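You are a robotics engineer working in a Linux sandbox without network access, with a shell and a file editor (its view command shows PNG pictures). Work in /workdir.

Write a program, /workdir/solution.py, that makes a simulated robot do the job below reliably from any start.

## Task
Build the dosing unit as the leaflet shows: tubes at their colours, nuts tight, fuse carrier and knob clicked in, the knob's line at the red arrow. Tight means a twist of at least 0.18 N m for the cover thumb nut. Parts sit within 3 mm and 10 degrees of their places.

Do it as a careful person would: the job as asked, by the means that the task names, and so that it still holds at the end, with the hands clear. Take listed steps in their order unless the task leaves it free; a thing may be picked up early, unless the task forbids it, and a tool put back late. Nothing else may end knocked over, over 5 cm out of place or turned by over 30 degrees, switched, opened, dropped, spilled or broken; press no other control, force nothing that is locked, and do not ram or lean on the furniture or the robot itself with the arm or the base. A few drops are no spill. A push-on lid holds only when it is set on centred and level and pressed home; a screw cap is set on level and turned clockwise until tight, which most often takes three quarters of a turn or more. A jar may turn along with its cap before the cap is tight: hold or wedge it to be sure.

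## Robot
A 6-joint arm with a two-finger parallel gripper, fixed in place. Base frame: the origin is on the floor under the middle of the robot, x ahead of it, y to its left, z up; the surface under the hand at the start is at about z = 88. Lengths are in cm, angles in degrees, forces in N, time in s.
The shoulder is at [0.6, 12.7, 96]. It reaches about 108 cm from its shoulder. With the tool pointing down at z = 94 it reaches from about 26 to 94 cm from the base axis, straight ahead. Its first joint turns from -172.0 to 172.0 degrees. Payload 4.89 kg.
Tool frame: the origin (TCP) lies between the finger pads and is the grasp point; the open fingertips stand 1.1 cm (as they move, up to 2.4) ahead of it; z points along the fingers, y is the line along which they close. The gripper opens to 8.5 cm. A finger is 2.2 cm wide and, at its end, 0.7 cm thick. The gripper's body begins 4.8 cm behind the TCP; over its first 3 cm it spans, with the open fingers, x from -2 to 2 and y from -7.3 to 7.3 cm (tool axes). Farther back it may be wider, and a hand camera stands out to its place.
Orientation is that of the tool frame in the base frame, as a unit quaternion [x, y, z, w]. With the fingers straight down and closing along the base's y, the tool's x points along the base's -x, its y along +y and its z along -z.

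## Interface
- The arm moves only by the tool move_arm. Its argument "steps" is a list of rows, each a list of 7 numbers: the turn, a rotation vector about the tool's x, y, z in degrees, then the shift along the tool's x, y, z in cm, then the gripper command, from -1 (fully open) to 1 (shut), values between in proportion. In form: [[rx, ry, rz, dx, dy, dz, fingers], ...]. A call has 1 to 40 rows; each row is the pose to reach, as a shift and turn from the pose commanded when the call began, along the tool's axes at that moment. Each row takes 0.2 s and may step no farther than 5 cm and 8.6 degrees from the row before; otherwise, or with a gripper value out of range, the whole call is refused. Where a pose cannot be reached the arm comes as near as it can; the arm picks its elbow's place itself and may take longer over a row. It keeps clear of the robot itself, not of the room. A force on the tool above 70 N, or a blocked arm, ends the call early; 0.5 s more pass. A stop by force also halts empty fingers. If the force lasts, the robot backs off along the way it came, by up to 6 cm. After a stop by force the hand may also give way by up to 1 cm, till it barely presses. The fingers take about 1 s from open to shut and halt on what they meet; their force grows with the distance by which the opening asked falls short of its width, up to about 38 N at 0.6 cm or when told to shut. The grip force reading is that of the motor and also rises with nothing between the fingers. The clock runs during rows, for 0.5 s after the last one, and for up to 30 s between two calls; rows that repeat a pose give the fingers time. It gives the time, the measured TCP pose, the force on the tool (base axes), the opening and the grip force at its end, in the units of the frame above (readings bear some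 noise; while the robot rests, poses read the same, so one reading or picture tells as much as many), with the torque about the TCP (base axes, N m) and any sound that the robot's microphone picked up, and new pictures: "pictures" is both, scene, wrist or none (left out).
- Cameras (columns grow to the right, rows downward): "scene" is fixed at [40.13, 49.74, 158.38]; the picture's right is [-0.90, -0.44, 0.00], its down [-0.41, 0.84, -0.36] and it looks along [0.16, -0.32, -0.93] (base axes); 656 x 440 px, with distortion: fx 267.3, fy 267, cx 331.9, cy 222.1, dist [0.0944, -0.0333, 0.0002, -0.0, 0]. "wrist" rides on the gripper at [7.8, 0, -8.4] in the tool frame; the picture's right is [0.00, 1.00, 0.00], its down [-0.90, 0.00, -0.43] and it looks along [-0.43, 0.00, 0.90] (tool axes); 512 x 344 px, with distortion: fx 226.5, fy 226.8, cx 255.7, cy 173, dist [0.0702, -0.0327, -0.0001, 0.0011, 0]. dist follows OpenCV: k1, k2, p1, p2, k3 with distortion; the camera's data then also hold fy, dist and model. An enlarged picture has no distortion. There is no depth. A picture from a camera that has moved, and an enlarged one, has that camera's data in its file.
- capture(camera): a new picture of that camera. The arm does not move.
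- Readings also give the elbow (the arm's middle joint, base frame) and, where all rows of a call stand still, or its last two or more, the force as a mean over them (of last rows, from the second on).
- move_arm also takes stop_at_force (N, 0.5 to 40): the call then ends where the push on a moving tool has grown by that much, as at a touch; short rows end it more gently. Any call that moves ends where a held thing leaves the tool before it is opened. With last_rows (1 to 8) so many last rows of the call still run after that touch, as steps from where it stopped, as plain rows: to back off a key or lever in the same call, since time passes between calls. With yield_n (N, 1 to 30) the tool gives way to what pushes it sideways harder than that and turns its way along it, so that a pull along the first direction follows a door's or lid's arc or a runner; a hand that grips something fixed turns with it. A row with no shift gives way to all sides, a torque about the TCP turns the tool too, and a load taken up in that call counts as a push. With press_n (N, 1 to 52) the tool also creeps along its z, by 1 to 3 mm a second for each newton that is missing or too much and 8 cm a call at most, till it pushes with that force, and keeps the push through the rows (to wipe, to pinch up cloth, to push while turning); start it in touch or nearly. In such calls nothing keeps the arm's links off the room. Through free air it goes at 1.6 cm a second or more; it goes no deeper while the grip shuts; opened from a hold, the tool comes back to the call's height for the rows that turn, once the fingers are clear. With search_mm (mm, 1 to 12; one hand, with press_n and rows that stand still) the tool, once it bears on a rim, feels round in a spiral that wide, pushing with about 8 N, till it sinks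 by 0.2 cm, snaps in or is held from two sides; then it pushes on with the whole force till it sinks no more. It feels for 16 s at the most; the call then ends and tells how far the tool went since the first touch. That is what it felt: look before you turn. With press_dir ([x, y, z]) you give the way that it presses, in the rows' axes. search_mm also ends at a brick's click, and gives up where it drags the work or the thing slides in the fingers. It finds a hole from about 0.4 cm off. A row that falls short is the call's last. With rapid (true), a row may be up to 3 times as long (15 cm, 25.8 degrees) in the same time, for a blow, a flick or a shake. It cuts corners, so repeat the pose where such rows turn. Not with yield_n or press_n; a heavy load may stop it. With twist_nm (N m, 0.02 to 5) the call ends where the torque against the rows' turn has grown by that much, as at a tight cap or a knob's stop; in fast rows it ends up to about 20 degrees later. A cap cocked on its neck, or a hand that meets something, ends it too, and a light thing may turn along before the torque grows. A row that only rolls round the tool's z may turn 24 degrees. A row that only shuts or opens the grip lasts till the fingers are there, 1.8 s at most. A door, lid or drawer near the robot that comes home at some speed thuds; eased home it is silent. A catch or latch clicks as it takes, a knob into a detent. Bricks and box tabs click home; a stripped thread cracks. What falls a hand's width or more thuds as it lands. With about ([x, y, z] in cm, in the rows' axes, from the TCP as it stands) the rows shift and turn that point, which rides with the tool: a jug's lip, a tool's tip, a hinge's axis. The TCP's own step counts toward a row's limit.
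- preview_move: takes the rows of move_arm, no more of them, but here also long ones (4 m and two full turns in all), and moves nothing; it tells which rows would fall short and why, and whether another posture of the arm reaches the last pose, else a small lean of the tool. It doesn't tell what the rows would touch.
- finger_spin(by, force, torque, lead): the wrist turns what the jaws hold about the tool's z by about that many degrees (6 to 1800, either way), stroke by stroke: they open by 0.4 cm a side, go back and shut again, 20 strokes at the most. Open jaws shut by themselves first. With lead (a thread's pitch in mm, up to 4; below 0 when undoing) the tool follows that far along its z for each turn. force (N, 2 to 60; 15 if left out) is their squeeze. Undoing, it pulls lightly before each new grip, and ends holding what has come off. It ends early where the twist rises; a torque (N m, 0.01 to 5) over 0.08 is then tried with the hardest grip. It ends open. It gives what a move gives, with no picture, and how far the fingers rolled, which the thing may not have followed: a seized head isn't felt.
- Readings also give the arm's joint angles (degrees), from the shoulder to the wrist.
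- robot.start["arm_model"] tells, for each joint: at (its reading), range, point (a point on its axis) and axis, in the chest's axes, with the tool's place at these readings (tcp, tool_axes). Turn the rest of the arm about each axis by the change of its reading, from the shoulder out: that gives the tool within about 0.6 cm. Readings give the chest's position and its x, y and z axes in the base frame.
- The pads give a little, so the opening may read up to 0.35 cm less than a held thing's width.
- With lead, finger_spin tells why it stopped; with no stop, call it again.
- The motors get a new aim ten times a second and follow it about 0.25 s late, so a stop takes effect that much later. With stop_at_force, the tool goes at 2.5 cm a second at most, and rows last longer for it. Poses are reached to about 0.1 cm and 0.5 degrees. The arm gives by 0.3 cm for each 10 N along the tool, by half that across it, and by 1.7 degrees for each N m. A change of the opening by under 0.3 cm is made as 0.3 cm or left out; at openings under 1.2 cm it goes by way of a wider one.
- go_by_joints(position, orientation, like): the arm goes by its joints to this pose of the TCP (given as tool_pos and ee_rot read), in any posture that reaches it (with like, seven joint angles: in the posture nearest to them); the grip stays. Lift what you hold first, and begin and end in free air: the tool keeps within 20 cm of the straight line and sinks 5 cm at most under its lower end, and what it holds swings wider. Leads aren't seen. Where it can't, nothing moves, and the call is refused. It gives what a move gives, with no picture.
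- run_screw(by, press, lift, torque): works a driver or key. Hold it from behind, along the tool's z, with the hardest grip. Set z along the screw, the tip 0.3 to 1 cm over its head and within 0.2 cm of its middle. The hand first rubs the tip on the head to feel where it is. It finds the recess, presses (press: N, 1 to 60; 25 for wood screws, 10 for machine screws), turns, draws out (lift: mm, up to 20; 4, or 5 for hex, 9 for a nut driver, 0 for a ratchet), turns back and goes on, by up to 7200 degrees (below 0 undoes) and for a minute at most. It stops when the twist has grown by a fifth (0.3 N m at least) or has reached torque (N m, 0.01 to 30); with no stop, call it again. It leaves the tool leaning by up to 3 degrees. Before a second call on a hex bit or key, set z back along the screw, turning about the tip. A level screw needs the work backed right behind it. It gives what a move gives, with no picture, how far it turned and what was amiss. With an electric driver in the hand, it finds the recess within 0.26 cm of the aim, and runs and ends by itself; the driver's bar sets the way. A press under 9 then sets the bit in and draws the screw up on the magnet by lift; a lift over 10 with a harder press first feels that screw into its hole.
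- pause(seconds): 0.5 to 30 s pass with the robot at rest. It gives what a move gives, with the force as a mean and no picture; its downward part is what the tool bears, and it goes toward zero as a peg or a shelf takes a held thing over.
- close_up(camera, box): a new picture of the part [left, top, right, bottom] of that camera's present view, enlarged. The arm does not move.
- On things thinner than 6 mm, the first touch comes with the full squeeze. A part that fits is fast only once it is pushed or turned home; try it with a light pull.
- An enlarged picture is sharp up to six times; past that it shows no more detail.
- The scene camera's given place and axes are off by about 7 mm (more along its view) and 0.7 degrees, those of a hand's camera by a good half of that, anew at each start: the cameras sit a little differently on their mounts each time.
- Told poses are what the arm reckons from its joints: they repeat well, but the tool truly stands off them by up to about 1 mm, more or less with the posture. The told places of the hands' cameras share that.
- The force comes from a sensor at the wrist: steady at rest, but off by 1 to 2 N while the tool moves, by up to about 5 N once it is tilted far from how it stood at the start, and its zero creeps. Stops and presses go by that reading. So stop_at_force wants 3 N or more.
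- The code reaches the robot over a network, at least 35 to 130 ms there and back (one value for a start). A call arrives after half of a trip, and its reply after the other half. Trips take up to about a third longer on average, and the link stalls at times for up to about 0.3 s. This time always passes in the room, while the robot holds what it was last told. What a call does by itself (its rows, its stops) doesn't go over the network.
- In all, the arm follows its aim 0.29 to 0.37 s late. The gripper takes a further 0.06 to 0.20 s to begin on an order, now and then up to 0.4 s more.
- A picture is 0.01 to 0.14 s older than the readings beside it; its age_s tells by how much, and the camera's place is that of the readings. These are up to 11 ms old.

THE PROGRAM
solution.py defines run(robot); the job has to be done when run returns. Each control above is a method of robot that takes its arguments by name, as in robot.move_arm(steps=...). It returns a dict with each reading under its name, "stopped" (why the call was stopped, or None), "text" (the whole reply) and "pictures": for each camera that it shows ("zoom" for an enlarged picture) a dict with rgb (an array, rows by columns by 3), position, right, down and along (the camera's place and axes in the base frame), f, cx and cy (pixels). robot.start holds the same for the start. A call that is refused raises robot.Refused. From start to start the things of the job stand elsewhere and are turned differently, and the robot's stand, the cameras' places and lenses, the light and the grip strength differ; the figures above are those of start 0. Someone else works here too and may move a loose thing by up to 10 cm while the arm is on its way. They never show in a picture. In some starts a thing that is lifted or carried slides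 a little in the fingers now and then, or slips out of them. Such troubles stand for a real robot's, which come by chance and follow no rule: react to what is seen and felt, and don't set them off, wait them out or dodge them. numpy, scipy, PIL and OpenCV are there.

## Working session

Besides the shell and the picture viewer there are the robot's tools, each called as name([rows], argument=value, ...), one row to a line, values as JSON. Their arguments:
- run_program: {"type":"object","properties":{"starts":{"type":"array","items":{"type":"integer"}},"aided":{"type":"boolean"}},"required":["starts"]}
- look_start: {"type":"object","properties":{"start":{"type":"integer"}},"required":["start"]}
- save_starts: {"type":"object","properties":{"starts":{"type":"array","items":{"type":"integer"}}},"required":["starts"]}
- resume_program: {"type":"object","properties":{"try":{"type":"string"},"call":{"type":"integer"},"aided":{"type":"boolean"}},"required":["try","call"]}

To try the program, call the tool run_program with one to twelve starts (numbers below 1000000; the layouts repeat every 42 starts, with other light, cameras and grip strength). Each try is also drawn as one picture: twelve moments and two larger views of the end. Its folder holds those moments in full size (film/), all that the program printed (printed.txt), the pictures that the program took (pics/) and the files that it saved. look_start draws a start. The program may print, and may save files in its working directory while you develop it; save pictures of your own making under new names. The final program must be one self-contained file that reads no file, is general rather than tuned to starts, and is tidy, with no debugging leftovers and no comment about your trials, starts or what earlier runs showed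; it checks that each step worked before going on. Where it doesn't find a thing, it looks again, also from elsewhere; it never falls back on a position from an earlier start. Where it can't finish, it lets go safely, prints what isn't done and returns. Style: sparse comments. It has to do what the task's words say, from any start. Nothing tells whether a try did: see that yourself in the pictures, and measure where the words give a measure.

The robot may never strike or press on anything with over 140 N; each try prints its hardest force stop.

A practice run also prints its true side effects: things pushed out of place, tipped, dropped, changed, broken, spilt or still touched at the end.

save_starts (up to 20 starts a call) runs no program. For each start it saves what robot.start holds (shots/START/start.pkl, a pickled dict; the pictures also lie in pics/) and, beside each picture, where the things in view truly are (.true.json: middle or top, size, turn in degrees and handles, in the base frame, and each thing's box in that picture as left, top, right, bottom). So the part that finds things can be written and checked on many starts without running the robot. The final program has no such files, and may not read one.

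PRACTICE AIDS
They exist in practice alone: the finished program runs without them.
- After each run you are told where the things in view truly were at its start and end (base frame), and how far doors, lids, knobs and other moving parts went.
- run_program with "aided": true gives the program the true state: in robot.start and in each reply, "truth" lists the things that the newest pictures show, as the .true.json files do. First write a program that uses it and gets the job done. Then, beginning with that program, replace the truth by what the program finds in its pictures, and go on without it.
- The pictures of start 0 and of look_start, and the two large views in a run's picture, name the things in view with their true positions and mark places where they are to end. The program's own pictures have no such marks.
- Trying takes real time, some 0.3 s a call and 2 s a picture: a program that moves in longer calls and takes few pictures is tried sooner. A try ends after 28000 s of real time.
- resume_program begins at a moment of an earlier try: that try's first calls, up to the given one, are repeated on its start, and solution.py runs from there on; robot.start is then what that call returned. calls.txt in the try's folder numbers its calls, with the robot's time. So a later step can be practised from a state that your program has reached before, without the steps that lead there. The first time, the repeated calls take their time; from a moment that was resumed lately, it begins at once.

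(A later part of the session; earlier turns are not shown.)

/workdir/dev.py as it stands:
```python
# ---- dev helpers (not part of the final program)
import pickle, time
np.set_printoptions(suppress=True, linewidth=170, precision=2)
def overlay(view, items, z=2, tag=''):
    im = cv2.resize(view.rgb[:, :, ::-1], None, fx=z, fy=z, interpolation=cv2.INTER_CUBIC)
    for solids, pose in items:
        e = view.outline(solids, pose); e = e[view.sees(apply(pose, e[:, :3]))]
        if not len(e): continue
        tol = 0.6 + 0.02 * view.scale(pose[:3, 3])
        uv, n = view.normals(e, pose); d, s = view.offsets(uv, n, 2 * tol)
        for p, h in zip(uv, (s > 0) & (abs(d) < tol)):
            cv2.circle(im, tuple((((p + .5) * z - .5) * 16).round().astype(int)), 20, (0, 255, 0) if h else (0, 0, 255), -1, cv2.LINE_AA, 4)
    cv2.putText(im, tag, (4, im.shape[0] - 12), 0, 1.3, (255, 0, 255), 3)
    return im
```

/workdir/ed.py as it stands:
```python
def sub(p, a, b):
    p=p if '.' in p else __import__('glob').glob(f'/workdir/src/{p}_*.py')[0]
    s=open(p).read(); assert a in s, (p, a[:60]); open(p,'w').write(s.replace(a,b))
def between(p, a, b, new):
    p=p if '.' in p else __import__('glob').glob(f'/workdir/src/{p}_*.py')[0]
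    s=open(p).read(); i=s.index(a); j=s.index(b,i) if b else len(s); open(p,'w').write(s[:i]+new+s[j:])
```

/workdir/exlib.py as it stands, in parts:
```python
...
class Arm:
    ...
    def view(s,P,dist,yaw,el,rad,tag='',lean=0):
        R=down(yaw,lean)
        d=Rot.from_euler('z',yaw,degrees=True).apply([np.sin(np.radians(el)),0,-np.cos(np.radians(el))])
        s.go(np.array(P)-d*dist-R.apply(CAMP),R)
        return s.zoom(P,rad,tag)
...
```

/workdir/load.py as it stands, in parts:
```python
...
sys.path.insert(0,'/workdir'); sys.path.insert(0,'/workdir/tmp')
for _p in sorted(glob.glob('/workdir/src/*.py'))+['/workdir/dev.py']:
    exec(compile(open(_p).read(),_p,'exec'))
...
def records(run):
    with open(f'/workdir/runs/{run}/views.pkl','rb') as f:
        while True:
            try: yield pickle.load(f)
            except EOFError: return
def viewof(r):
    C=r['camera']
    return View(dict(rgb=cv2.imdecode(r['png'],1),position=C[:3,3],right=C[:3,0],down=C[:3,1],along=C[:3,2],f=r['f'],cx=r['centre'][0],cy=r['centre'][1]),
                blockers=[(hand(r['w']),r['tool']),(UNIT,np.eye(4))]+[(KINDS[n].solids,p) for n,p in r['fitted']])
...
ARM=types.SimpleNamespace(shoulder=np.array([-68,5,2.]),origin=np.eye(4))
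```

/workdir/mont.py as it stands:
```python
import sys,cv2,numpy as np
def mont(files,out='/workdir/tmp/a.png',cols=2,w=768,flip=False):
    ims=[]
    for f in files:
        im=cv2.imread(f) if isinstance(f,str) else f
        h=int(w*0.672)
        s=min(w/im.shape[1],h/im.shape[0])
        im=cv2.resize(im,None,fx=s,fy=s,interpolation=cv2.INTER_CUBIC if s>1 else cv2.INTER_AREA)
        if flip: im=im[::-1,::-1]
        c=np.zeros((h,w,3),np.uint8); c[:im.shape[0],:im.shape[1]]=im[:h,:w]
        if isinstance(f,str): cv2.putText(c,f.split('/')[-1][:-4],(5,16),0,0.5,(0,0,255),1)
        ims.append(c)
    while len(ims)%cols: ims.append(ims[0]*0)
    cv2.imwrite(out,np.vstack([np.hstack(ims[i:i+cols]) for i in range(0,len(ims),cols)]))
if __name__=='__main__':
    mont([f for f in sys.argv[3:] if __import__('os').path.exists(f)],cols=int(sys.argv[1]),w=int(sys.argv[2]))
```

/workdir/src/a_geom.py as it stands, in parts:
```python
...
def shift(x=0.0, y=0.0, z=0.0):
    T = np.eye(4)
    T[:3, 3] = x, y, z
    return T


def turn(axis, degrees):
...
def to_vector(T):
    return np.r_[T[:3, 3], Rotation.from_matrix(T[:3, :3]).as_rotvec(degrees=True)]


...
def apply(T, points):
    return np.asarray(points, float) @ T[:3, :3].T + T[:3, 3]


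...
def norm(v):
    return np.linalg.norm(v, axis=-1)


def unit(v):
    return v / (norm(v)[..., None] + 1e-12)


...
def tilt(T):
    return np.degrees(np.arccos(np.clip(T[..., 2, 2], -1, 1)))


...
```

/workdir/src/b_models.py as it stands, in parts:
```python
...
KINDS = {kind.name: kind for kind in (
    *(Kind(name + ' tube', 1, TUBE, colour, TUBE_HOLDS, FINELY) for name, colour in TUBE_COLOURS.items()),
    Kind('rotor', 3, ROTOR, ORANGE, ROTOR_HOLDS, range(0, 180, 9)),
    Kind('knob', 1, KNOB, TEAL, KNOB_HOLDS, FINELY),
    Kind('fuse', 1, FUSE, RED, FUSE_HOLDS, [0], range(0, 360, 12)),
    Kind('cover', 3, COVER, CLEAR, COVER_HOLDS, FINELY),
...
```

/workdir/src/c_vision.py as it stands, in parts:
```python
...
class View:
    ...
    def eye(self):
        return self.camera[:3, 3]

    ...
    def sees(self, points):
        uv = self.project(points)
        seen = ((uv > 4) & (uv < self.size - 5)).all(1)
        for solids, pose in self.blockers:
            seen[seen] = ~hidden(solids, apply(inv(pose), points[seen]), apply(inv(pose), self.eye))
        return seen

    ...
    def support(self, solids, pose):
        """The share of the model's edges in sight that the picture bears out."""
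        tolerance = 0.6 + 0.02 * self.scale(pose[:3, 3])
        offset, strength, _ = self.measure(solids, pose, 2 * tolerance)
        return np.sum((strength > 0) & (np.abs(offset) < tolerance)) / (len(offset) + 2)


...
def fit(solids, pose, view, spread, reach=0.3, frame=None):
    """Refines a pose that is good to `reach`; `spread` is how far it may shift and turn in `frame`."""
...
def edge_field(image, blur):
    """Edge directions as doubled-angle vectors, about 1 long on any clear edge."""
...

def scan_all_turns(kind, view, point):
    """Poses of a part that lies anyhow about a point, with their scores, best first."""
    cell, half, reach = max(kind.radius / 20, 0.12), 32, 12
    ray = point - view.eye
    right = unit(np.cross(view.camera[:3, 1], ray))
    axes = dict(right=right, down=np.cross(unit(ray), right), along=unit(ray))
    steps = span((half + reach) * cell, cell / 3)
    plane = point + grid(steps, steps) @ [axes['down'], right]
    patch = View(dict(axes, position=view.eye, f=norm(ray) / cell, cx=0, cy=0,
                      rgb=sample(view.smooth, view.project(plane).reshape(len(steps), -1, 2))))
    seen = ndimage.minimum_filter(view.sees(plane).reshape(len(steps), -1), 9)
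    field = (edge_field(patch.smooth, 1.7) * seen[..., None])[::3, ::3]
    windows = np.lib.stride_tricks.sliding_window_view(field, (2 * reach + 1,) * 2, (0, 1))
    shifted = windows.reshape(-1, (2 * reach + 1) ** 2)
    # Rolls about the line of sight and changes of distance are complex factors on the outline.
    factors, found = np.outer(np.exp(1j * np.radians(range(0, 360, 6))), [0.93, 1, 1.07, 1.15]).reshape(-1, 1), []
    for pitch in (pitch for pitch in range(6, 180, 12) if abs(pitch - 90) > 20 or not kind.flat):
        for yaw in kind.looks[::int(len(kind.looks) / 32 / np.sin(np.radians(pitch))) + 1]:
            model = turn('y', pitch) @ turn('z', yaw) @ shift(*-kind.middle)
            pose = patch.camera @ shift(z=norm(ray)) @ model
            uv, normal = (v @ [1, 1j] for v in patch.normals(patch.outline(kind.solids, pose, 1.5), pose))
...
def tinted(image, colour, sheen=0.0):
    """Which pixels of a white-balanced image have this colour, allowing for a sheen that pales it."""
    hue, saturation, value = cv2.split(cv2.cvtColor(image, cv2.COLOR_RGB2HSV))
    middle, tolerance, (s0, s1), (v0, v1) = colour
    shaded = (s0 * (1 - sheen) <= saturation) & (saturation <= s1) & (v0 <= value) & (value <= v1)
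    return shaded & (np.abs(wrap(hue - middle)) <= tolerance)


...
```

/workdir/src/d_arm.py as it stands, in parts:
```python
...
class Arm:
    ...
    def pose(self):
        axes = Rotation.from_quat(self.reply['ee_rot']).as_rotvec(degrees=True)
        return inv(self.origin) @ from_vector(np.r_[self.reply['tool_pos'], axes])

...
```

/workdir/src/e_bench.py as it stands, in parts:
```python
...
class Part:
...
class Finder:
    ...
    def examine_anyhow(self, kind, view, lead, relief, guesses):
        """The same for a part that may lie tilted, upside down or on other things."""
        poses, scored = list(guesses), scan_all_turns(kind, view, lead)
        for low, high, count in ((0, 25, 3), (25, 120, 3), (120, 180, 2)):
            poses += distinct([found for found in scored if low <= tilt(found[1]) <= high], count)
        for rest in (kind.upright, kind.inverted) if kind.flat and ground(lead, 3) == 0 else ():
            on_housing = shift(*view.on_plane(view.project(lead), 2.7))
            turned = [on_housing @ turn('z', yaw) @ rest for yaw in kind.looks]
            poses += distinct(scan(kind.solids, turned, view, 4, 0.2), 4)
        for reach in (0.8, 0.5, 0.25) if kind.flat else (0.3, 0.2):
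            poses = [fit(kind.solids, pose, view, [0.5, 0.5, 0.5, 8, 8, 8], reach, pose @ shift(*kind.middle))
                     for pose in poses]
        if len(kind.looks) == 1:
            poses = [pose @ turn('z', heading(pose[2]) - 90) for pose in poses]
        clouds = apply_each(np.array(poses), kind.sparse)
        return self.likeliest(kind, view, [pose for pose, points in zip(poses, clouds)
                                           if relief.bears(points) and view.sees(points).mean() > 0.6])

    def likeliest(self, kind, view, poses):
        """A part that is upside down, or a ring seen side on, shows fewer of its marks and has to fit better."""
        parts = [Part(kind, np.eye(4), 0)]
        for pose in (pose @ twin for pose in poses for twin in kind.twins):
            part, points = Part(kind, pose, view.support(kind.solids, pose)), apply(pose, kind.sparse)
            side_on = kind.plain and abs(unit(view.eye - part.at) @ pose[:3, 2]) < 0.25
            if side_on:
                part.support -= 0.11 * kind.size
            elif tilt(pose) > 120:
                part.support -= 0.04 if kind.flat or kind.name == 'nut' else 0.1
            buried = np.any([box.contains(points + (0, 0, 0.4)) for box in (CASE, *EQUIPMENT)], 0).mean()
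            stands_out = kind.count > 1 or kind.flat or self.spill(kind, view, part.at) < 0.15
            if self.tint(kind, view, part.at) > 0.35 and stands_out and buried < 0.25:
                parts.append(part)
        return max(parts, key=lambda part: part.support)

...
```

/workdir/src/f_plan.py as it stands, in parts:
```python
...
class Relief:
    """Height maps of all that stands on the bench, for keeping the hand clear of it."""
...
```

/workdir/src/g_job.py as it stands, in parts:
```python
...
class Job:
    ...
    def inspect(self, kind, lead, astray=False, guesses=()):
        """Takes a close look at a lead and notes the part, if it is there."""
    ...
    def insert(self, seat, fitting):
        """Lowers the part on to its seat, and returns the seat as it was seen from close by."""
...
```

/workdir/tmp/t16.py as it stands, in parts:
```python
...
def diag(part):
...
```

View /workdir/tmp/a.png

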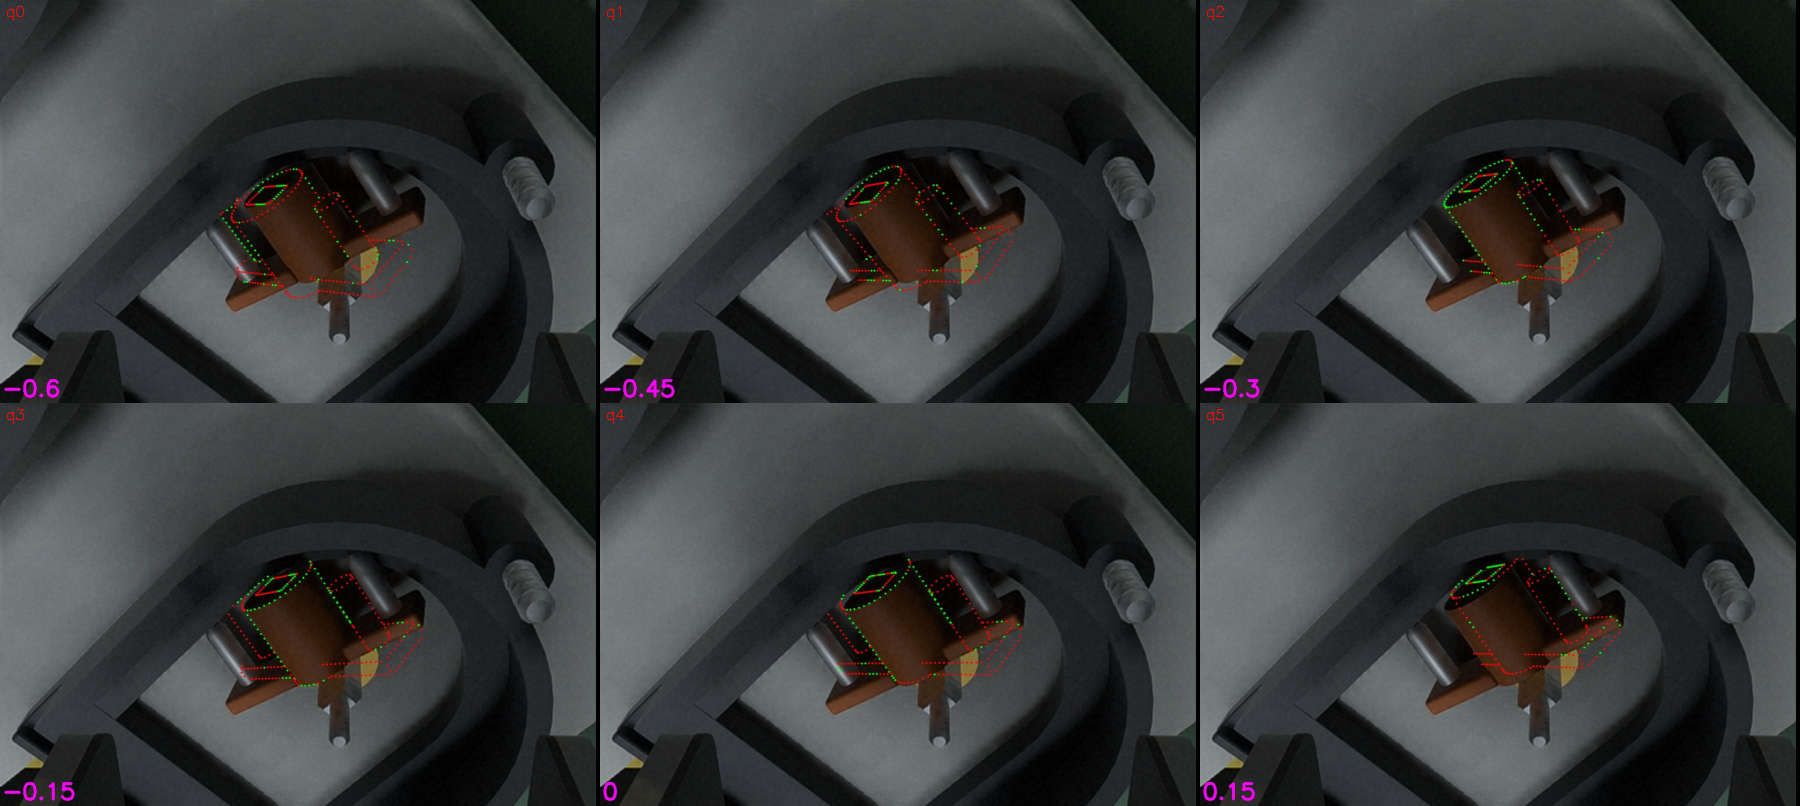

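```bash
cd /workdir && export OMP_NUM_THREADS=1 OPENBLAS_NUM_THREADS=1 && cat > tmp/t31.py <<'E'
exec(open('/workdir/load.py').read())
R={}
for r in records('028_start345'):
    if r['tag'].startswith('ex_') and 105<r['n']<205: R[r['n']]=r
    if r['n']>205: break
pickle.dump(R,open('tmp/r345.pkl','wb'))
k=KINDS['rotor']
r=R[130]; F=Finder(r['white']); v=viewof(r)
rel=Relief([Part(KINDS[n],p) for n,p in r['fitted']],ARM,[])
p=F.examine_anyhow(k,v,r['lead'],rel,[]); print(p.support,to_vector(p.pose), p.pose[:3,0])
v2=viewof(R[133]); ray=unit(p.at-v.eye)
M=np.eye(4); M[:3,:3]-=2*np.outer(ray,ray)
g=shift(*p.at)@M@shift(*-p.at)@p.pose@np.diag([1,-1,1,1])
print('twin',v.support(k.solids,g),v2.support(k.solids,g),g[:3,0])
for reach in (.3,.2): g=fit(k.solids,g,v,[.5,.5,.5,8,8,8],reach,g@shift(*k.middle))
print('twin fit',v.support(k.solids,g),v2.support(k.solids,g),g[:3,0],apply(g,k.middle))
cv2.imwrite('tmp/q0.jpg',overlay(v,[(k.solids,g)])); cv2.imwrite('tmp/q1.jpg',overlay(v2,[(k.solids,g)]))
for reach in (.3,.2): g=fit(k.solids,g,v2,[.5,.5,.5,8,8,8],reach,g@shift(*k.middle))
print('fit 2',v.support(k.solids,g),v2.support(k.solids,g),g[:3,0],apply(g,k.middle))
cv2.imwrite('tmp/q2.jpg',overlay(v,[(k.solids,g)])); cv2.imwrite('tmp/q3.jpg',overlay(v2,[(k.solids,g)]))
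for a in range(-60,61,10):
    h=p.pose@turn('z',a)
    for reach in (.3,.2): h=fit(k.solids,h,v,[.5,.5,.5,8,8,8],reach,h@shift(*k.middle))
    h2=p.pose@turn('z',a)
    for reach in (.3,.2): h2=fit(k.solids,h2,v2,[.5,.5,.5,8,8,8],reach,h2@shift(*k.middle))
    print(a,'in1',round(v.support(k.solids,h),2),round(v2.support(k.solids,h),2),h[:3,0],apply(h,k.middle),'| in2',round(v.support(k.solids,h2),2),round(v2.support(k.solids,h2),2),h2[:3,0],apply(h2,k.middle))
sc=scan_all_turns(k,v2,R[133]['lead'])
for s,q in sc[:12]: print(round(s,3),round(tilt(q)),q[:3,0],q[:3,2],apply(q,k.middle))
E
timeout 500 python3 tmp/t31.py && python3 mont.py 2 700 tmp/q[0-3].jpg
```

```text
0.875 [  0.27 -11.25   0.74 -27.85 100.9   93.12] [-0.7   0.17 -0.7 ]
twin 0.31666666666666665 0.2857142857142857 [-0.98  0.18  0.03]
twin fit 0.7541666666666667 0.21033210332103322 [-0.97  0.22  0.09] [ 0.58 -9.94  0.74]
fit 2 0.1522633744855967 0.3821428571428571 [-0.98  0.22  0.01] [ 0.5  -9.98  0.62]
-60 in1 0.6 0.15 [ 0.19 -0.03 -0.98] [ 0.61 -9.93  0.68] | in2 0.21 0.35 [ 0.23 -0.02 -0.97] [ 0.61 -9.85  1.05]
-50 in1 0.66 0.11 [ 0.08 -0.   -1.  ] [ 0.61 -9.93  0.67] | in2 0.32 0.41 [-0.01  0.05 -1.  ] [ 0.55 -9.89  0.88]
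-40 in1 0.66 0.16 [-0.11  0.04 -0.99] [ 0.6  -9.93  0.71] | in2 0.21 0.39 [-0.15  0.02 -0.99] [ 0.61 -9.89  1.09]
-30 in1 0.75 0.16 [-0.28  0.08 -0.95] [ 0.62 -9.93  0.66] | in2 0.1 0.39 [-0.32  0.07 -0.94] [ 0.61 -9.88  1.11]
-20 in1 0.73 0.17 [-0.43  0.12 -0.89] [ 0.61 -9.93  0.68] | in2 0.17 0.39 [-0.5   0.11 -0.86] [ 0.61 -9.89  1.11]
-10 in1 0.79 0.15 [-0.52  0.14 -0.84] [ 0.59 -9.93  0.72] | in2 0.15 0.33 [-0.62  0.14 -0.77] [ 0.63 -9.88  1.14]
0 in1 0.88 0.19 [-0.7   0.17 -0.69] [ 0.58 -9.93  0.74] | in2 0.23 0.35 [-0.75  0.22 -0.63] [ 0.63 -9.84  1.11]
10 in1 0.88 0.17 [-0.7   0.18 -0.69] [ 0.59 -9.94  0.72] | in2 0.24 0.42 [-0.81  0.23 -0.53] [ 0.62 -9.84  1.1 ]
20 in1 0.78 0.26 [-0.91  0.22 -0.35] [ 0.56 -9.93  0.79] | in2 0.36 0.33 [-0.89  0.17 -0.42] [ 0.53 -9.95  0.68]
30 in1 0.79 0.22 [-0.97  0.22 -0.13] [ 0.56 -9.93  0.79] | in2 0.34 0.4 [-0.94  0.26 -0.22] [ 0.55 -9.95  0.69]
40 in1 0.78 0.25 [-0.97  0.22 -0.13] [ 0.56 -9.93  0.79] | in2 0.68 0.78 [-0.97  0.22 -0.12] [ 0.51 -9.99  0.87]
50 in1 0.76 0.21 [-0.97  0.22  0.09] [ 0.57 -9.94  0.75] | in2 0.55 0.4 [-0.98  0.21 -0.03] [ 0.54 -9.94  0.77]
60 in1 0.76 0.2 [-0.93  0.21  0.3 ] [ 0.59 -9.94  0.72] | in2 0.38 0.34 [-0.94  0.23  0.25] [ 0.51 -9.93  0.75]
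0.377 127 [-0.38 -0.59 -0.72] [ 0.77  0.23 -0.6 ] [ -2.21 -10.09   0.57]
0.376 123 [ 0.54 -0.06  0.84] [ 0.84 -0.06 -0.54] [ -2.21 -10.09   0.57]
0.37 121 [ 0.47 -0.23  0.85] [ 0.84 -0.16 -0.51] [ -2.21 -10.09   0.57]
0.369 110 [ 0.89 -0.03  0.45] [ 0.21  0.91 -0.35] [  0.07 -10.54  -0.19]
0.368 126 [-0.35 -0.69 -0.63] [ 0.8   0.13 -0.58] [ -2.11 -10.2    0.56]
0.366 112 [ 0.82 -0.44 -0.37] [ 0.3   0.88 -0.37] [  0.07 -10.54  -0.19]
0.362 110 [ 0.97 -0.16  0.17] [ 0.21  0.91 -0.35] [  0.07 -10.54  -0.19]
0.36 114 [ 0.42 -0.04  0.91] [ 0.89  0.19 -0.4 ] [-0.62 -9.27  3.32]
0.355 124 [-0.32 -0.79 -0.52] [ 0.83  0.03 -0.56] [ -2.21 -10.09   0.57]
0.351 112 [ 0.89 -0.4  -0.23] [ 0.3   0.88 -0.37] [  0.07 -10.54  -0.19]
0.346 110 [0.49 0.21 0.85] [ 0.21  0.91 -0.35] [  1.32 -10.36   0.59]
0.343 110 [ 0.95 -0.1   0.31] [ 0.21  0.91 -0.35] [  0.17 -10.65  -0.2 ]
```

View /workdir/tmp/a.png

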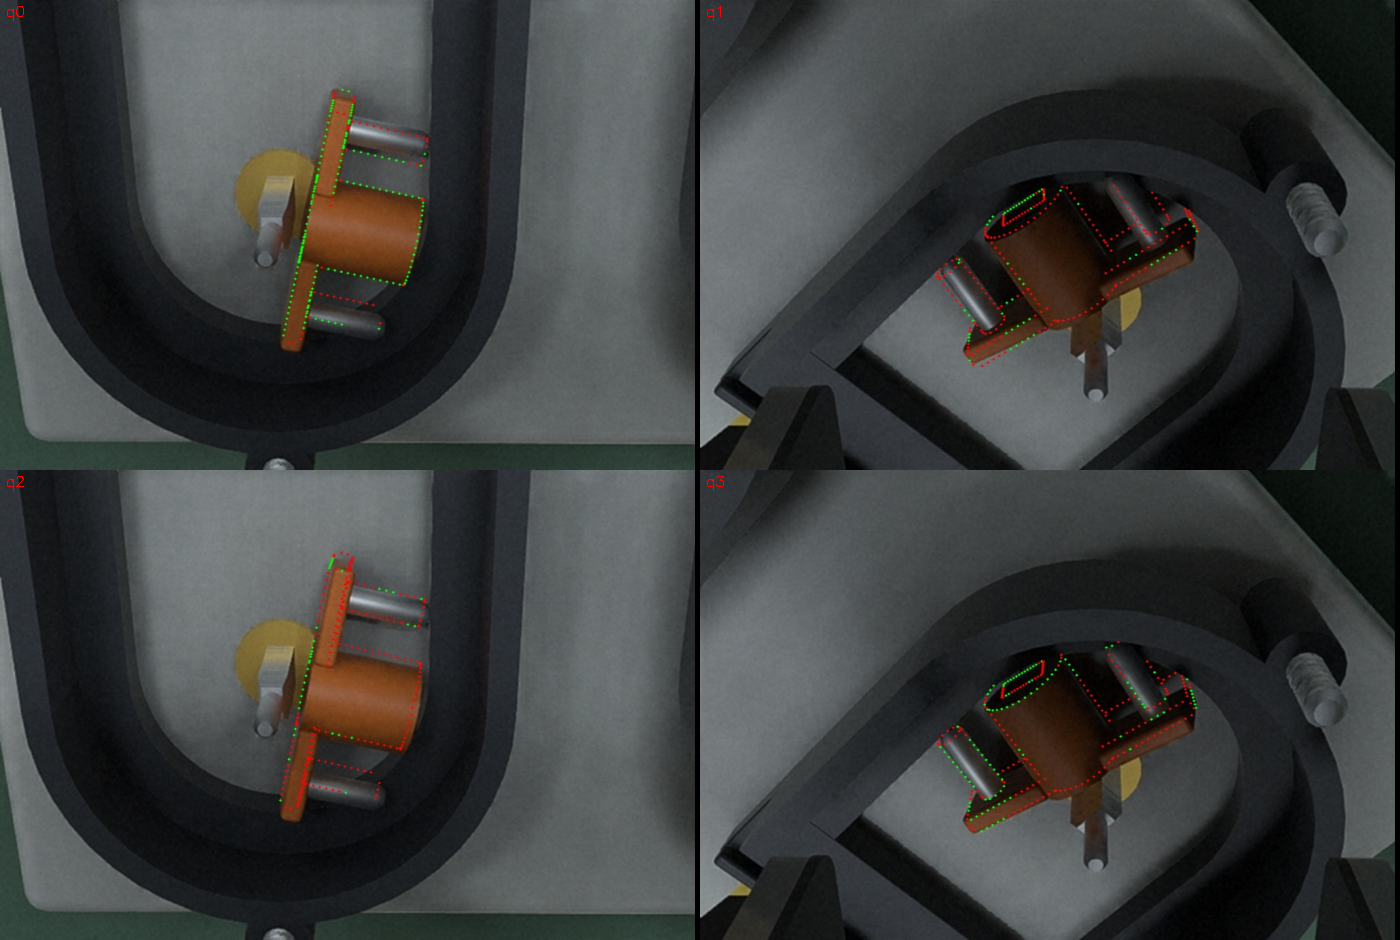

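```bash
cd /workdir && ls -la runs/*/views.pkl | awk '{print $5/1e6, $9}' | tail -40; for d in runs/02[3-8]*; do [ -f $d/views.pkl ] && echo $d $(grep -c '^anyhow' $d/log.txt) $(grep '^anyhow' $d/log.txt | awk '{print $3}' | sort | uniq -c | tr '\n' ' ' | tr -s ' '); done; df -h /workdir | tail -1; sed -n 1,140p src/a_geom.py
```

```text
26.3594 runs/020_start26/views.pkl
27.4265 runs/021_start21/views.pkl
24.0749 runs/021_start8/views.pkl
25.0369 runs/022_start128/views.pkl
15.3812 runs/022_start134/views.pkl
24.123 runs/022_start138/views.pkl
17.2906 runs/022_start139/views.pkl
18.868 runs/022_start143/views.pkl
21.6785 runs/022_start147/views.pkl
21.2098 runs/022_start148/views.pkl
26.778 runs/022_start151/views.pkl
20.0185 runs/022_start152/views.pkl
18.8111 runs/022_start153/views.pkl
16.3417 runs/022_start162/views.pkl
22.9902 runs/022_start167/views.pkl
24.8917 runs/023_start168/views.pkl
34.4423 runs/023_start173/views.pkl
27.6936 runs/023_start181/views.pkl
38.5627 runs/023_start199/views.pkl
31.8111 runs/023_start204/views.pkl
42.5651 runs/025_start211/views.pkl
19.3784 runs/025_start213/views.pkl
29.5353 runs/025_start215/views.pkl
18.8731 runs/025_start219/views.pkl
53.3444 runs/025_start224/views.pkl
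186.547 runs/025_start229/views.pkl
33.5163 runs/025_start235/views.pkl
216.014 runs/025_start240/views.pkl
28.6026 runs/026_start253/views.pkl
31.3334 runs/026_start260/views.pkl
43.2937 runs/026_start266/views.pkl
22.0478 runs/026_start271/views.pkl
24.5118 runs/026_start277/views.pkl
23.322 runs/026_start282/views.pkl
27.3159 runs/028_start340/views.pkl
164.262 runs/028_start345/views.pkl
184.713 runs/028_start350/views.pkl
51.7694 runs/028_start355/views.pkl
32.6756 runs/028_start360/views.pkl
29.6254 runs/028_start365/views.pkl
runs/023_start168 4 3 cover 1 pink
runs/023_start173 22 14 cover 1 fuse 3 nut 4 rotor
runs/023_start181 9 2 cover 1 fuse 6 nut
runs/023_start199 49 1 cover 2 fuse 2 pink 44 roller
runs/023_start204 14 12 cover 2 fuse
runs/025_start211 22 1 blue 2 cover 19 nut
runs/025_start213 3 1 fuse 2 roller
runs/025_start215 7 7 cover
runs/025_start219 0
runs/025_start224 76 43 cover 2 fuse 26 knob 5 nut
runs/025_start229 777 777 roller
runs/025_start235 25 12 cover 11 fuse 2 knob
runs/025_start240 706 705 roller 1 rotor
runs/026_start253 9 2 cover 3 knob 4 nut
runs/026_start260 26 5 cover 4 pink 17 rotor
runs/026_start266 100 3 cover 3 fuse 7 knob 5 nut 74 roller 1 rotor 7 yellow
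runs/026_start271 9 1 blue 2 cover 6 knob
runs/026_start277 4 4 fuse
runs/026_start282 6 4 cover 1 fuse 1 nut
runs/028_start340 61 57 roller 4 rotor
runs/028_start345 507 470 roller 37 rotor
runs/028_start350 661 660 roller 1 rotor
runs/028_start355 174 173 roller 1 rotor
runs/028_start360 69 68 roller 1 rotor
runs/028_start365 40 35 roller 5 rotor
/dev/vda        252G  6.8G   75G   9% /
"""Builds the dosing unit: rotors, rollers, tubes, covers, nuts, knob and fuse carrier.

Edge models of the unit and its parts are fitted to the wrist camera's pictures: to find a part, to see how it lies
in the fingers, and to check it on its seat. Lengths are in cm, angles in degrees, and poses are 4x4 matrices.
"""
import collections
import contextlib
import functools
import itertools

import cv2
import numpy as np
from scipy import ndimage, sparse
from scipy.optimize import linprog
from scipy.spatial.transform import Rotation

# ---------------------------------------------------------------- geometry


def shift(x=0.0, y=0.0, z=0.0):
    T = np.eye(4)
    T[:3, 3] = x, y, z
    return T


def turn(axis, degrees):
    T = np.eye(4)
    i, j = {'x': (1, 2), 'y': (2, 0), 'z': (0, 1)}[axis]
    T[i, i] = T[j, j] = np.cos(np.radians(degrees))
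    T[j, i] = np.sin(np.radians(degrees))
    T[i, j] = -T[j, i]
    return T


def from_vector(v):
    T = shift(*v[:3])
    T[:3, :3] = Rotation.from_rotvec(v[3:], degrees=True).as_matrix()
    return T


def to_vector(T):
    return np.r_[T[:3, 3], Rotation.from_matrix(T[:3, :3]).as_rotvec(degrees=True)]


def inv(T):
    return np.linalg.inv(T)


def apply(T, points):
    return np.asarray(points, float) @ T[:3, :3].T + T[:3, 3]


def apply_each(poses, points):
    return points @ np.swapaxes(poses[..., :3, :3], -1, -2) + poses[..., None, :3, 3]


def norm(v):
    return np.linalg.norm(v, axis=-1)


def unit(v):
    return v / (norm(v)[..., None] + 1e-12)


def wrap(degrees, period=360):
    return (degrees + period / 2) % period - period / 2


def heading(v):
    return np.degrees(np.arctan2(v[1], v[0]))


def tilt(T):
    return np.degrees(np.arccos(np.clip(T[..., 2, 2], -1, 1)))


def apart(a, b):
    """The distance and the angle between two poses."""
    return norm(to_vector(inv(a) @ b).reshape(2, 3))


def within(a, b, distance, angle):
    return np.all(apart(a, b) < (distance, angle))


def grid(*axes):
    return np.stack(np.meshgrid(*axes, indexing='ij'), -1).reshape(-1, len(axes))


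def span(reach, step):
    return np.arange(-round(reach / step), round(reach / step) + 1) * step


# ---------------------------------------------------------------- solids and their edges


def segment(a, b, step):
    """Edge samples are rows of a point and its tangent."""
    a, b = np.array(a, float), np.array(b, float)
    n = max(1, round(norm(b - a) / step))
    t = (np.arange(n)[:, None] + 0.5) / n
    return np.c_[a + t * (b - a), np.tile(unit(b - a), (n, 1))]


def arc(x, y, z, r, step, half_angle=np.pi):
    n = max(10, round(2 * half_angle * r / step))
    a = ((np.arange(n) + 0.5) / n * 2 - 1) * half_angle
    return np.c_[x + r * np.cos(a), y + r * np.sin(a), z + 0 * a, -np.sin(a), np.cos(a), 0 * a]


def loop(corners, z, step):
    corners = np.c_[corners, np.full(len(corners), z)]
    return np.vstack([segment(a, b, step) for a, b in zip(corners, np.roll(corners, -1, 0))])


def bend(y, z, r, front, step):
    legs = [segment((front, y + s * r, z), (0, y + s * r, z), step) for s in (-1, 1)]
    return np.vstack(legs + [arc(0, y, z, r, step, np.pi / 2)])


def flanks(path, r, eye):
    """The two outlines of a round bar along a path."""
    side = r * unit(np.cross(path[:, 3:], eye - path[:, :3]))
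    return np.vstack([np.c_[path[:, :3] + s * side, s * path[:, 3:]] for s in (-1, 1)])


class Box:
    def __init__(self, x, y, z, fillet=0.0, drawn=True):
        self.lo, self.hi = np.sort(np.array([x, y, z], float)).T
        self.fillet, self.drawn = fillet, drawn

    def holds(self, points):
        return np.ones(points.shape[:-1], bool)

    def contains(self, points):
        return ((points > self.lo) & (points < self.hi)).all(-1) & self.holds(points)

    def cloud(self, step):
        points = grid(*(np.linspace(a + 0.03, b - 0.03, int((b - a) / step) + 2) for a, b in zip(self.lo, self.hi)))
        return points[self.holds(points)]
```

```bash
cd /workdir && export OMP_NUM_THREADS=1 OPENBLAS_NUM_THREADS=1 && mkdir -p tmp/reg && cat > tmp/mkreg.py <<'E'
exec(open('/workdir/load.py').read())
import os,re
rng=np.random.default_rng(0); tot=collections.Counter()
for d in sorted(glob.glob('runs/02[0-8]*')):
    if not os.path.exists(d+'/views.pkl'): continue
    A={int(l.split()[1]):float(l.split()[-1]) for l in open(d+'/log.txt') if l.startswith('anyhow')}
    E={int(l.split()[1]):float(l.split()[-1]) for l in open(d+'/log.txt') if l.startswith('examine')}
    if not A: continue
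    seen=[]
    try:
      for r in records(d[5:]):
        if not r['tag'].startswith('ex_') or r['n'] not in A: continue
        s=max(A[r['n']],E.get(r['n'],0))
        if any(k==r['kind'] and norm(l-r['lead'])<1 and norm(e-r['camera'][:3,3])<1.5 for k,l,e in seen): continue
        if r['kind']=='roller' and rng.random()>(1 if s>.72 else .3 if s>.6 else .04): continue
        seen.append((r['kind'],r['lead'],r['camera'][:3,3])); tot[r['kind']]+=1
        pickle.dump(r,open(f'tmp/reg/{d[5:].replace("start","")}_{r["n"]:04d}_{r["kind"].split()[-1]}.pkl','wb'))
    except Exception as e: print(d,e)
print(tot)
E
timeout 500 python3 tmp/mkreg.py; ls tmp/reg | grep rotor | tr '\n' ' '; sed -n 140,257p src/a_geom.py
```

```text
Counter({'roller': 316, 'cover': 153, 'rotor': 58, 'nut': 40, 'knob': 37, 'fuse': 20, 'pink tube': 9, 'yellow tube': 7, 'blue tube': 2})
021_21_0122_rotor.pkl 022_134_0106_rotor.pkl 022_139_0084_rotor.pkl 022_139_0115_rotor.pkl 022_147_0076_rotor.pkl 022_147_0123_rotor.pkl 022_148_0068_rotor.pkl 022_148_0103_rotor.pkl 023_173_0090_rotor.pkl 023_173_0109_rotor.pkl 023_173_0111_rotor.pkl 023_173_0124_rotor.pkl 025_240_0093_rotor.pkl 026_260_0086_rotor.pkl 026_260_0089_rotor.pkl 026_260_0092_rotor.pkl 026_260_0126_rotor.pkl 026_260_0136_rotor.pkl 026_260_0139_rotor.pkl 026_260_0142_rotor.pkl 026_260_0156_rotor.pkl 026_260_0158_rotor.pkl 026_260_0160_rotor.pkl 026_260_0167_rotor.pkl 026_260_0170_rotor.pkl 026_260_0172_rotor.pkl 026_260_0174_rotor.pkl 026_260_0193_rotor.pkl 026_266_0081_rotor.pkl 028_340_0068_rotor.pkl 028_340_0082_rotor.pkl 028_340_0100_rotor.pkl 028_340_0117_rotor.pkl 028_345_0110_rotor.pkl 028_345_0112_rotor.pkl 028_345_0119_rotor.pkl 028_345_0215_rotor.pkl 028_345_0218_rotor.pkl 028_345_0219_rotor.pkl 028_345_0222_rotor.pkl 028_345_0236_rotor.pkl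 028_345_0239_rotor.pkl 028_345_0245_rotor.pkl 028_345_0248_rotor.pkl 028_345_0253_rotor.pkl 028_345_0254_rotor.pkl 028_345_0259_rotor.pkl 028_345_0270_rotor.pkl 028_345_0279_rotor.pkl 028_345_0282_rotor.pkl 028_350_0160_rotor.pkl 028_355_0094_rotor.pkl 028_360_0107_rotor.pkl 028_365_0112_rotor.pkl 028_365_0115_rotor.pkl 028_365_0118_rotor.pkl 028_365_0120_rotor.pkl 028_365_0134_rotor.pkl         return points[self.holds(points)]

    def edges(self, eye, step):
        ends, out = np.array([self.lo + self.fillet, self.hi - self.fillet]), []
        for k, i, j in itertools.product(range(3), (0, 1), (0, 1)):
            a, b = (ends[np.roll([e, i, j], k), range(3)] for e in (0, 1))
            outward = np.roll([0, 2 * i - 1, 2 * j - 1], k)
            normal = unit(outward)
            if np.sum(outward * (eye - a) > 0) == 1:
                normal = unit(np.cross(b - a, eye - a))
                normal *= np.sign(normal @ outward)
            out.append(segment(a + self.fillet * normal, b + self.fillet * normal, step))
        return np.vstack(out)


class Cylinder(Box):
    def __init__(self, r, z, at=(0, 0), bore=0.0, drawn=True):
        super().__init__((at[0] - r, at[0] + r), (at[1] - r, at[1] + r), z, drawn=drawn)
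        self.at, self.r, self.bore = np.array(at, float), r, bore

    def holds(self, points):
        d = norm(points[..., :2] - self.at)
        return (d < self.r - 0.02) & (d > self.bore + 0.02)

    def edges(self, eye, step):
        low, high = self.lo[2], self.hi[2]
        out = [arc(*self.at, z, self.r, step) for z in (low, high)]
        out.append(flanks(segment((*self.at, low), (*self.at, high), step), self.r, eye))
        if self.bore:
            out += [arc(*self.at, z, self.bore, step / 2) for z in (low, high)]
        return np.vstack(out)


class Wall(Box):
    """A U-shaped wall, open towards -x."""

    def __init__(self, y, radii, front, z):
        super().__init__((front, radii[1]), (y - radii[1], y + radii[1]), z)
        self.y, self.radii = y, radii

    def holds(self, points):
        d = np.hypot(np.maximum(points[..., 0], 0), points[..., 1] - self.y)
        return (d > self.radii[0] + 0.01) & (d < self.radii[1] - 0.01)

    def edges(self, eye, step):
        return np.vstack([bend(self.y, z, r, self.lo[0], step) for r in self.radii for z in (self.lo[2], self.hi[2])])


class Mark:
    """A flat outline."""
    drawn = True

    def __init__(self, corners, z):
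        self.corners, self.z = np.array(corners, float), z

    def edges(self, eye, step):
        return loop(self.corners, self.z, step / 2)


def rectangle(x, y, dx, dy):
    return [(x - dx, y - dy), (x + dx, y - dy), (x + dx, y + dy), (x - dx, y + dy)]


class Knurl(Cylinder):
    def __init__(self, r, root, teeth, z, bore=0.0, phase=0.0):
        super().__init__(r, z, bore=bore)
        a = np.radians(phase + (np.arange(teeth)[:, None] + [-0.37, -0.143, 0.143, 0.37]).ravel() * 360 / teeth)
        self.corners = np.tile([root, r, r, root], teeth)[:, None] * np.c_[np.cos(a), np.sin(a)]

    def edges(self, eye, step):
        low, high = self.lo[2], self.hi[2]
        if abs(eye[2] - (low + high) / 2) < 0.25 * norm(eye):
            return super().edges(eye, step)
        near = high if eye[2] > high else low
        out = [loop(self.corners, near, step), flanks(segment((0, 0, low), (0, 0, high), step), self.r, eye)]
        return np.vstack(out + [arc(0, 0, near, self.bore, step / 3)] * bool(self.bore))


class Hose(Wall):
    def __init__(self, radius, r, front, z):
        super().__init__(0, (radius - r, radius + r), front, (z - r, z + r))
        self.radius, self.r, self.z = radius, r, z

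    def holds(self, points):
        d = np.hypot(np.maximum(points[..., 0], 0), points[..., 1]) - self.radius
        return np.hypot(d, points[..., 2] - self.z) < self.r - 0.03

    def edges(self, eye, step):
        return flanks(bend(0, self.z, self.radius, self.lo[0], step), self.r, eye)


class Ring(Mark):
    def __init__(self, r, z, at=(0, 0)):
        self.r, self.z, self.at = r, z, at

    def edges(self, eye, step):
        return arc(*self.at, self.z, self.r, step / 2)


def bodies(solids):
    return [solid for solid in solids if isinstance(solid, Box)]


def cloud(solids, step):
    return np.vstack([solid.cloud(step) for solid in bodies(solids)])


def hidden(solids, points, eye):
    """Which points these solids hide from the eye."""
    solids, ray, out = bodies(solids), eye - points + 1e-9, np.zeros(len(points), bool)
    a, b = (np.array([[s.lo + 0.01 for s in solids], [s.hi - 0.01 for s in solids]])[:, :, None] - points) / ray
    near, far = np.maximum(np.minimum(a, b).max(2), 0), np.minimum(np.maximum(a, b).min(2), 1)
    crossed = (far - near) * norm(ray) > [[1.8 * s.fillet] for s in solids]
    for k in np.flatnonzero(crossed.any(1)):
        hit = crossed[k]
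        t = np.linspace(near[k, hit], far[k, hit], 16)[..., None]
        out[hit] |= solids[k].holds(points[hit] + t * ray[hit]).any(0)
    return out
```

```bash
cd /workdir && export OMP_NUM_THREADS=1 OPENBLAS_NUM_THREADS=1 && cat > tmp/reg.py <<'E'
import sys
src,out,pat=sys.argv[1:4]
exec(open('/workdir/load.py').read().replace('/workdir/src/',f'/workdir/{src}/'))
import os
cv2.setNumThreads(1)
res={}
for f in sorted(glob.glob(f'/workdir/tmp/reg/{pat}.pkl')):
    r=pickle.load(open(f,'rb')); k=KINDS[r['kind']]; v=viewof(r)
    J=Job.__new__(Job); J.loose=[Part(KINDS[n],p) for n,p in r.get('loose',[]) if n!=k.name]; J.fitted=[Part(KINDS[n],p) for n,p in r['fitted']]
    J.failed=[]; J.vacant=[]; J.finder=Finder(r['white'])
    def look(point,radius,blockers): v.blockers=v.blockers[:1]+list(blockers); return v
    J.arm=types.SimpleNamespace(shoulder=ARM.shoulder,origin=np.eye(4),look=look); t=time.time()
    p=J.inspect(k,r['lead'],True)
    res[os.path.basename(f)[:-4]]=(p.support,p.pose,time.time()-t) if p else (0,None,time.time()-t)
    pickle.dump(res,open(f'/workdir/tmp/{out}.pkl','wb'))
E
(nohup python3 tmp/reg.py tmp/src_bak_ctx3 reg_old '*' > tmp/reg_old.out 2>&1 &) 
cat > tmp/e1.py <<'E'
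import sys; sys.path.insert(0,'.')
from ed import *
sub('c',"""    seen = ndimage.minimum_filter(view.sees(plane).reshape(len(steps), -1), 9)
""","""    raised = view.eye + (plane - view.eye) * ray[2] / np.minimum(plane[:, 2:] - view.eye[2], ray[2])
    seen = ndimage.minimum_filter(view.sees(raised).reshape(len(steps), -1), 9)
""")
E
python3 tmp/e1.py; cat > tmp/t32.py <<'E'
exec(open('/workdir/load.py').read())
R=pickle.load(open('tmp/r345.pkl','rb')); k=KINDS['rotor']
for n in (110,112,130,133,143,187):
    r=R[n]; F=Finder(r['white']); v=viewof(r)
    rel=Relief([Part(KINDS[n],p) for n,p in r['fitted']],ARM,[]); t=time.time()
    p=F.examine_anyhow(k,v,r['lead'],rel,[]); print(n,round(p.support,2),p.at,p.pose[:3,0],round(time.time()-t))
    for s,q in scan_all_turns(k,v,r['lead'])[:4]: print('    ',round(s,3),round(tilt(q)),q[:3,0],q[:3,2],apply(q,k.middle))
E
timeout 500 python3 tmp/t32.py
```

```text
110 0.75 [ 0.65 -9.96  0.95] [ 0.84 -0.28  0.46] 3
     0.447 81 [ 0.89 -0.3   0.33] [0.26 0.95 0.16] [ 1.04 -9.88  0.04]
     0.435 81 [ 0.83 -0.3   0.48] [0.26 0.95 0.16] [ 1.04 -9.88  0.04]
     0.431 81 [ 0.94 -0.29  0.19] [0.26 0.95 0.16] [ 1.04 -9.88  0.04]
     0.422 97 [ 0.07  0.11 -0.99] [-0.16 -0.98 -0.12] [ -1.82 -10.35   3.29]
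112 0.74 [  0.59 -10.05   0.94] [ 0.96 -0.26  0.03] 3
     0.385 71 [0.21 0.29 0.93] [-0.11 -0.94  0.32] [  0.75 -11.21  -0.04]
     0.374 128 [-0.36 -0.59 -0.72] [ 0.72  0.32 -0.62] [-0.51 -9.29  3.51]
     0.361 126 [-0.36 -0.69 -0.63] [ 0.8   0.13 -0.59] [ -2.03 -10.2    0.8 ]
     0.359 86 [ 0.97 -0.25 -0.01] [0.25 0.97 0.07] [  0.57 -10.04   1.02]
130 0.88 [ 0.57 -9.93  0.76] [-0.7   0.17 -0.7 ] 3
     0.521 88 [ 0.95 -0.21  0.22] [0.21 0.98 0.04] [ 0.31 -9.84  1.32]
     0.478 88 [ 0.84 -0.2   0.51] [0.21 0.98 0.04] [ 0.31 -9.84  1.32]
     0.475 88 [ 0.91 -0.21  0.37] [0.21 0.98 0.04] [ 0.31 -9.84  1.32]
     0.465 99 [ 0.91 -0.21  0.37] [ 0.28  0.95 -0.15] [  0.85 -10.    -0.06]
133 0 [0.   0.   1.35] [1. 0. 0.] 3
     0.377 127 [-0.38 -0.59 -0.72] [ 0.77  0.23 -0.6 ] [ -2.21 -10.09   0.57]
     0.376 123 [ 0.54 -0.06  0.84] [ 0.84 -0.06 -0.54] [ -2.21 -10.09   0.57]
     0.37 121 [ 0.47 -0.23  0.85] [ 0.84 -0.16 -0.51] [ -2.21 -10.09   0.57]
     0.369 110 [ 0.89 -0.03  0.45] [ 0.21  0.91 -0.35] [  0.07 -10.54  -0.19]
143 0.42 [  0.27 -10.38   0.38] [ 0.95 -0.14  0.27] 3
     0.384 123 [ 0.55 -0.05  0.84] [ 0.83 -0.07 -0.55] [ -2.21 -10.1    0.55]
     0.381 127 [-0.39 -0.59 -0.71] [ 0.76  0.23 -0.61] [ -2.21 -10.1    0.55]
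     0.379 121 [ 0.48 -0.22  0.85] [ 0.84 -0.17 -0.52] [ -2.21 -10.1    0.55]
     0.375 126 [-0.35 -0.7  -0.63] [ 0.8   0.13 -0.59] [ -2.11 -10.2    0.54]
187 0.41 [  0.33 -10.33   0.5 ] [-0.95  0.13 -0.28] 3
     0.378 121 [ 0.48 -0.23  0.85] [ 0.84 -0.16 -0.52] [ -2.21 -10.08   0.56]
     0.371 112 [ 0.82 -0.44 -0.37] [ 0.3   0.88 -0.37] [  0.07 -10.53  -0.21]
     0.371 127 [-0.39 -0.58 -0.71] [ 0.77  0.23 -0.6 ] [ -2.21 -10.08   0.56]
     0.37 110 [ 0.95 -0.1   0.31] [ 0.21  0.92 -0.35] [  0.5  -10.2    0.86]
```

```bash
cd /workdir && export OMP_NUM_THREADS=1 OPENBLAS_NUM_THREADS=1 && cat > tmp/e1.py <<'E'
import sys; sys.path.insert(0,'.')
from ed import *
sub('c',"def scan_all_turns(kind, view, point):","def scan_all_turns(kind, view, point, white):")
sub('c',"""    field = (edge_field(patch.smooth, 1.7) * seen[..., None])[::3, ::3]
""","""    own = ndimage.maximum_filter(tinted(patch.smooth / white, kind.colour), 9) | kind.grey | kind.flat
    field = (edge_field(patch.smooth, 1.7) * (seen * (0.5 + 0.5 * own))[..., None])[::3, ::3].astype(np.float32)
""")
sub('e',"scan_all_turns(kind, view, lead)","scan_all_turns(kind, view, lead, self.white)")
sub('e',"""            stands_out = kind""","""            part.support -= buried * (not kind.flat)
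            stands_out = kind""")
E
python3 tmp/e1.py; sed -i "s/scan_all_turns(k,v,r\['lead'\])/scan_all_turns(k,v,r['lead'],F.white)/" tmp/t32.py; timeout 500 python3 tmp/t32.py
```

```text
110 0.75 [ 0.64 -9.95  0.97] [ 0.92 -0.2  -0.35] 3
     0.399 81 [ 0.89 -0.3   0.33] [0.26 0.95 0.16] [ 1.04 -9.88  0.04]
     0.383 81 [ 0.83 -0.3   0.48] [0.26 0.95 0.16] [ 1.04 -9.88  0.04]
     0.382 81 [ 0.94 -0.29  0.19] [0.26 0.95 0.16] [ 1.04 -9.88  0.04]
     0.377 81 [ 0.96 -0.24 -0.12] [0.26 0.95 0.16] [ 1.04 -9.88  0.04]
112 0.44 [  1.61 -10.62   1.93] [0.19 0.29 0.94] 3
     0.346 110 [ 0.95 -0.1   0.3 ] [ 0.21  0.91 -0.35] [  0.14 -10.56   0.02]
     0.344 110 [ 0.97 -0.16  0.16] [ 0.21  0.91 -0.35] [  0.14 -10.56   0.02]
     0.341 74 [0.21 0.27 0.94] [-0.02 -0.96  0.28] [  1.57 -10.61   1.91]
     0.339 110 [ 0.9  -0.04  0.44] [ 0.21  0.91 -0.35] [  0.14 -10.56   0.02]
130 0.81 [ 0.56 -9.93  0.8 ] [-0.97  0.22 -0.13] 3
     0.446 88 [ 0.95 -0.21  0.22] [0.21 0.98 0.04] [ 0.31 -9.84  1.32]
     0.42 88 [ 0.84 -0.2   0.51] [0.21 0.98 0.04] [ 0.31 -9.84  1.32]
     0.42 88 [ 0.91 -0.21  0.37] [0.21 0.98 0.04] [ 0.31 -9.84  1.32]
     0.413 99 [ 0.91 -0.21  0.37] [ 0.28  0.95 -0.15] [  0.85 -10.    -0.06]
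133 0.21 [ 0.52 -9.42  3.31] [-0.68  0.73 -0.08] 3
     0.353 110 [ 0.89 -0.03  0.45] [ 0.21  0.91 -0.35] [  0.07 -10.54  -0.19]
     0.34 112 [ 0.82 -0.44 -0.37] [ 0.3   0.88 -0.37] [  0.07 -10.54  -0.19]
     0.338 110 [ 0.97 -0.16  0.17] [ 0.21  0.91 -0.35] [  0.07 -10.54  -0.19]
     0.326 112 [ 0.92 -0.17  0.34] [ 0.3   0.88 -0.37] [ -0.03 -10.44  -0.18]
143 0.41 [  0.27 -10.38   0.38] [ 0.95 -0.14  0.27] 3
     0.339 111 [ 0.9  -0.03  0.44] [ 0.2   0.91 -0.35] [  0.06 -10.55  -0.23]
     0.337 112 [ 0.82 -0.44 -0.37] [ 0.3   0.88 -0.38] [  0.06 -10.55  -0.23]
     0.336 111 [ 0.95 -0.09  0.3 ] [ 0.2   0.91 -0.35] [  0.5  -10.21   0.84]
     0.33 111 [ 0.97 -0.15  0.16] [ 0.2   0.91 -0.35] [  0.06 -10.55  -0.23]
187 0.41 [  0.33 -10.33   0.5 ] [-0.95  0.13 -0.28] 3
     0.349 110 [ 0.9  -0.03  0.44] [ 0.21  0.92 -0.35] [  0.07 -10.53  -0.21]
     0.346 110 [ 0.95 -0.1   0.31] [ 0.21  0.92 -0.35] [  0.5  -10.2    0.86]
     0.341 112 [ 0.82 -0.44 -0.37] [ 0.3   0.88 -0.37] [  0.07 -10.53  -0.21]
     0.338 110 [ 0.97 -0.16  0.17] [ 0.21  0.92 -0.35] [  0.07 -10.53  -0.21]
```

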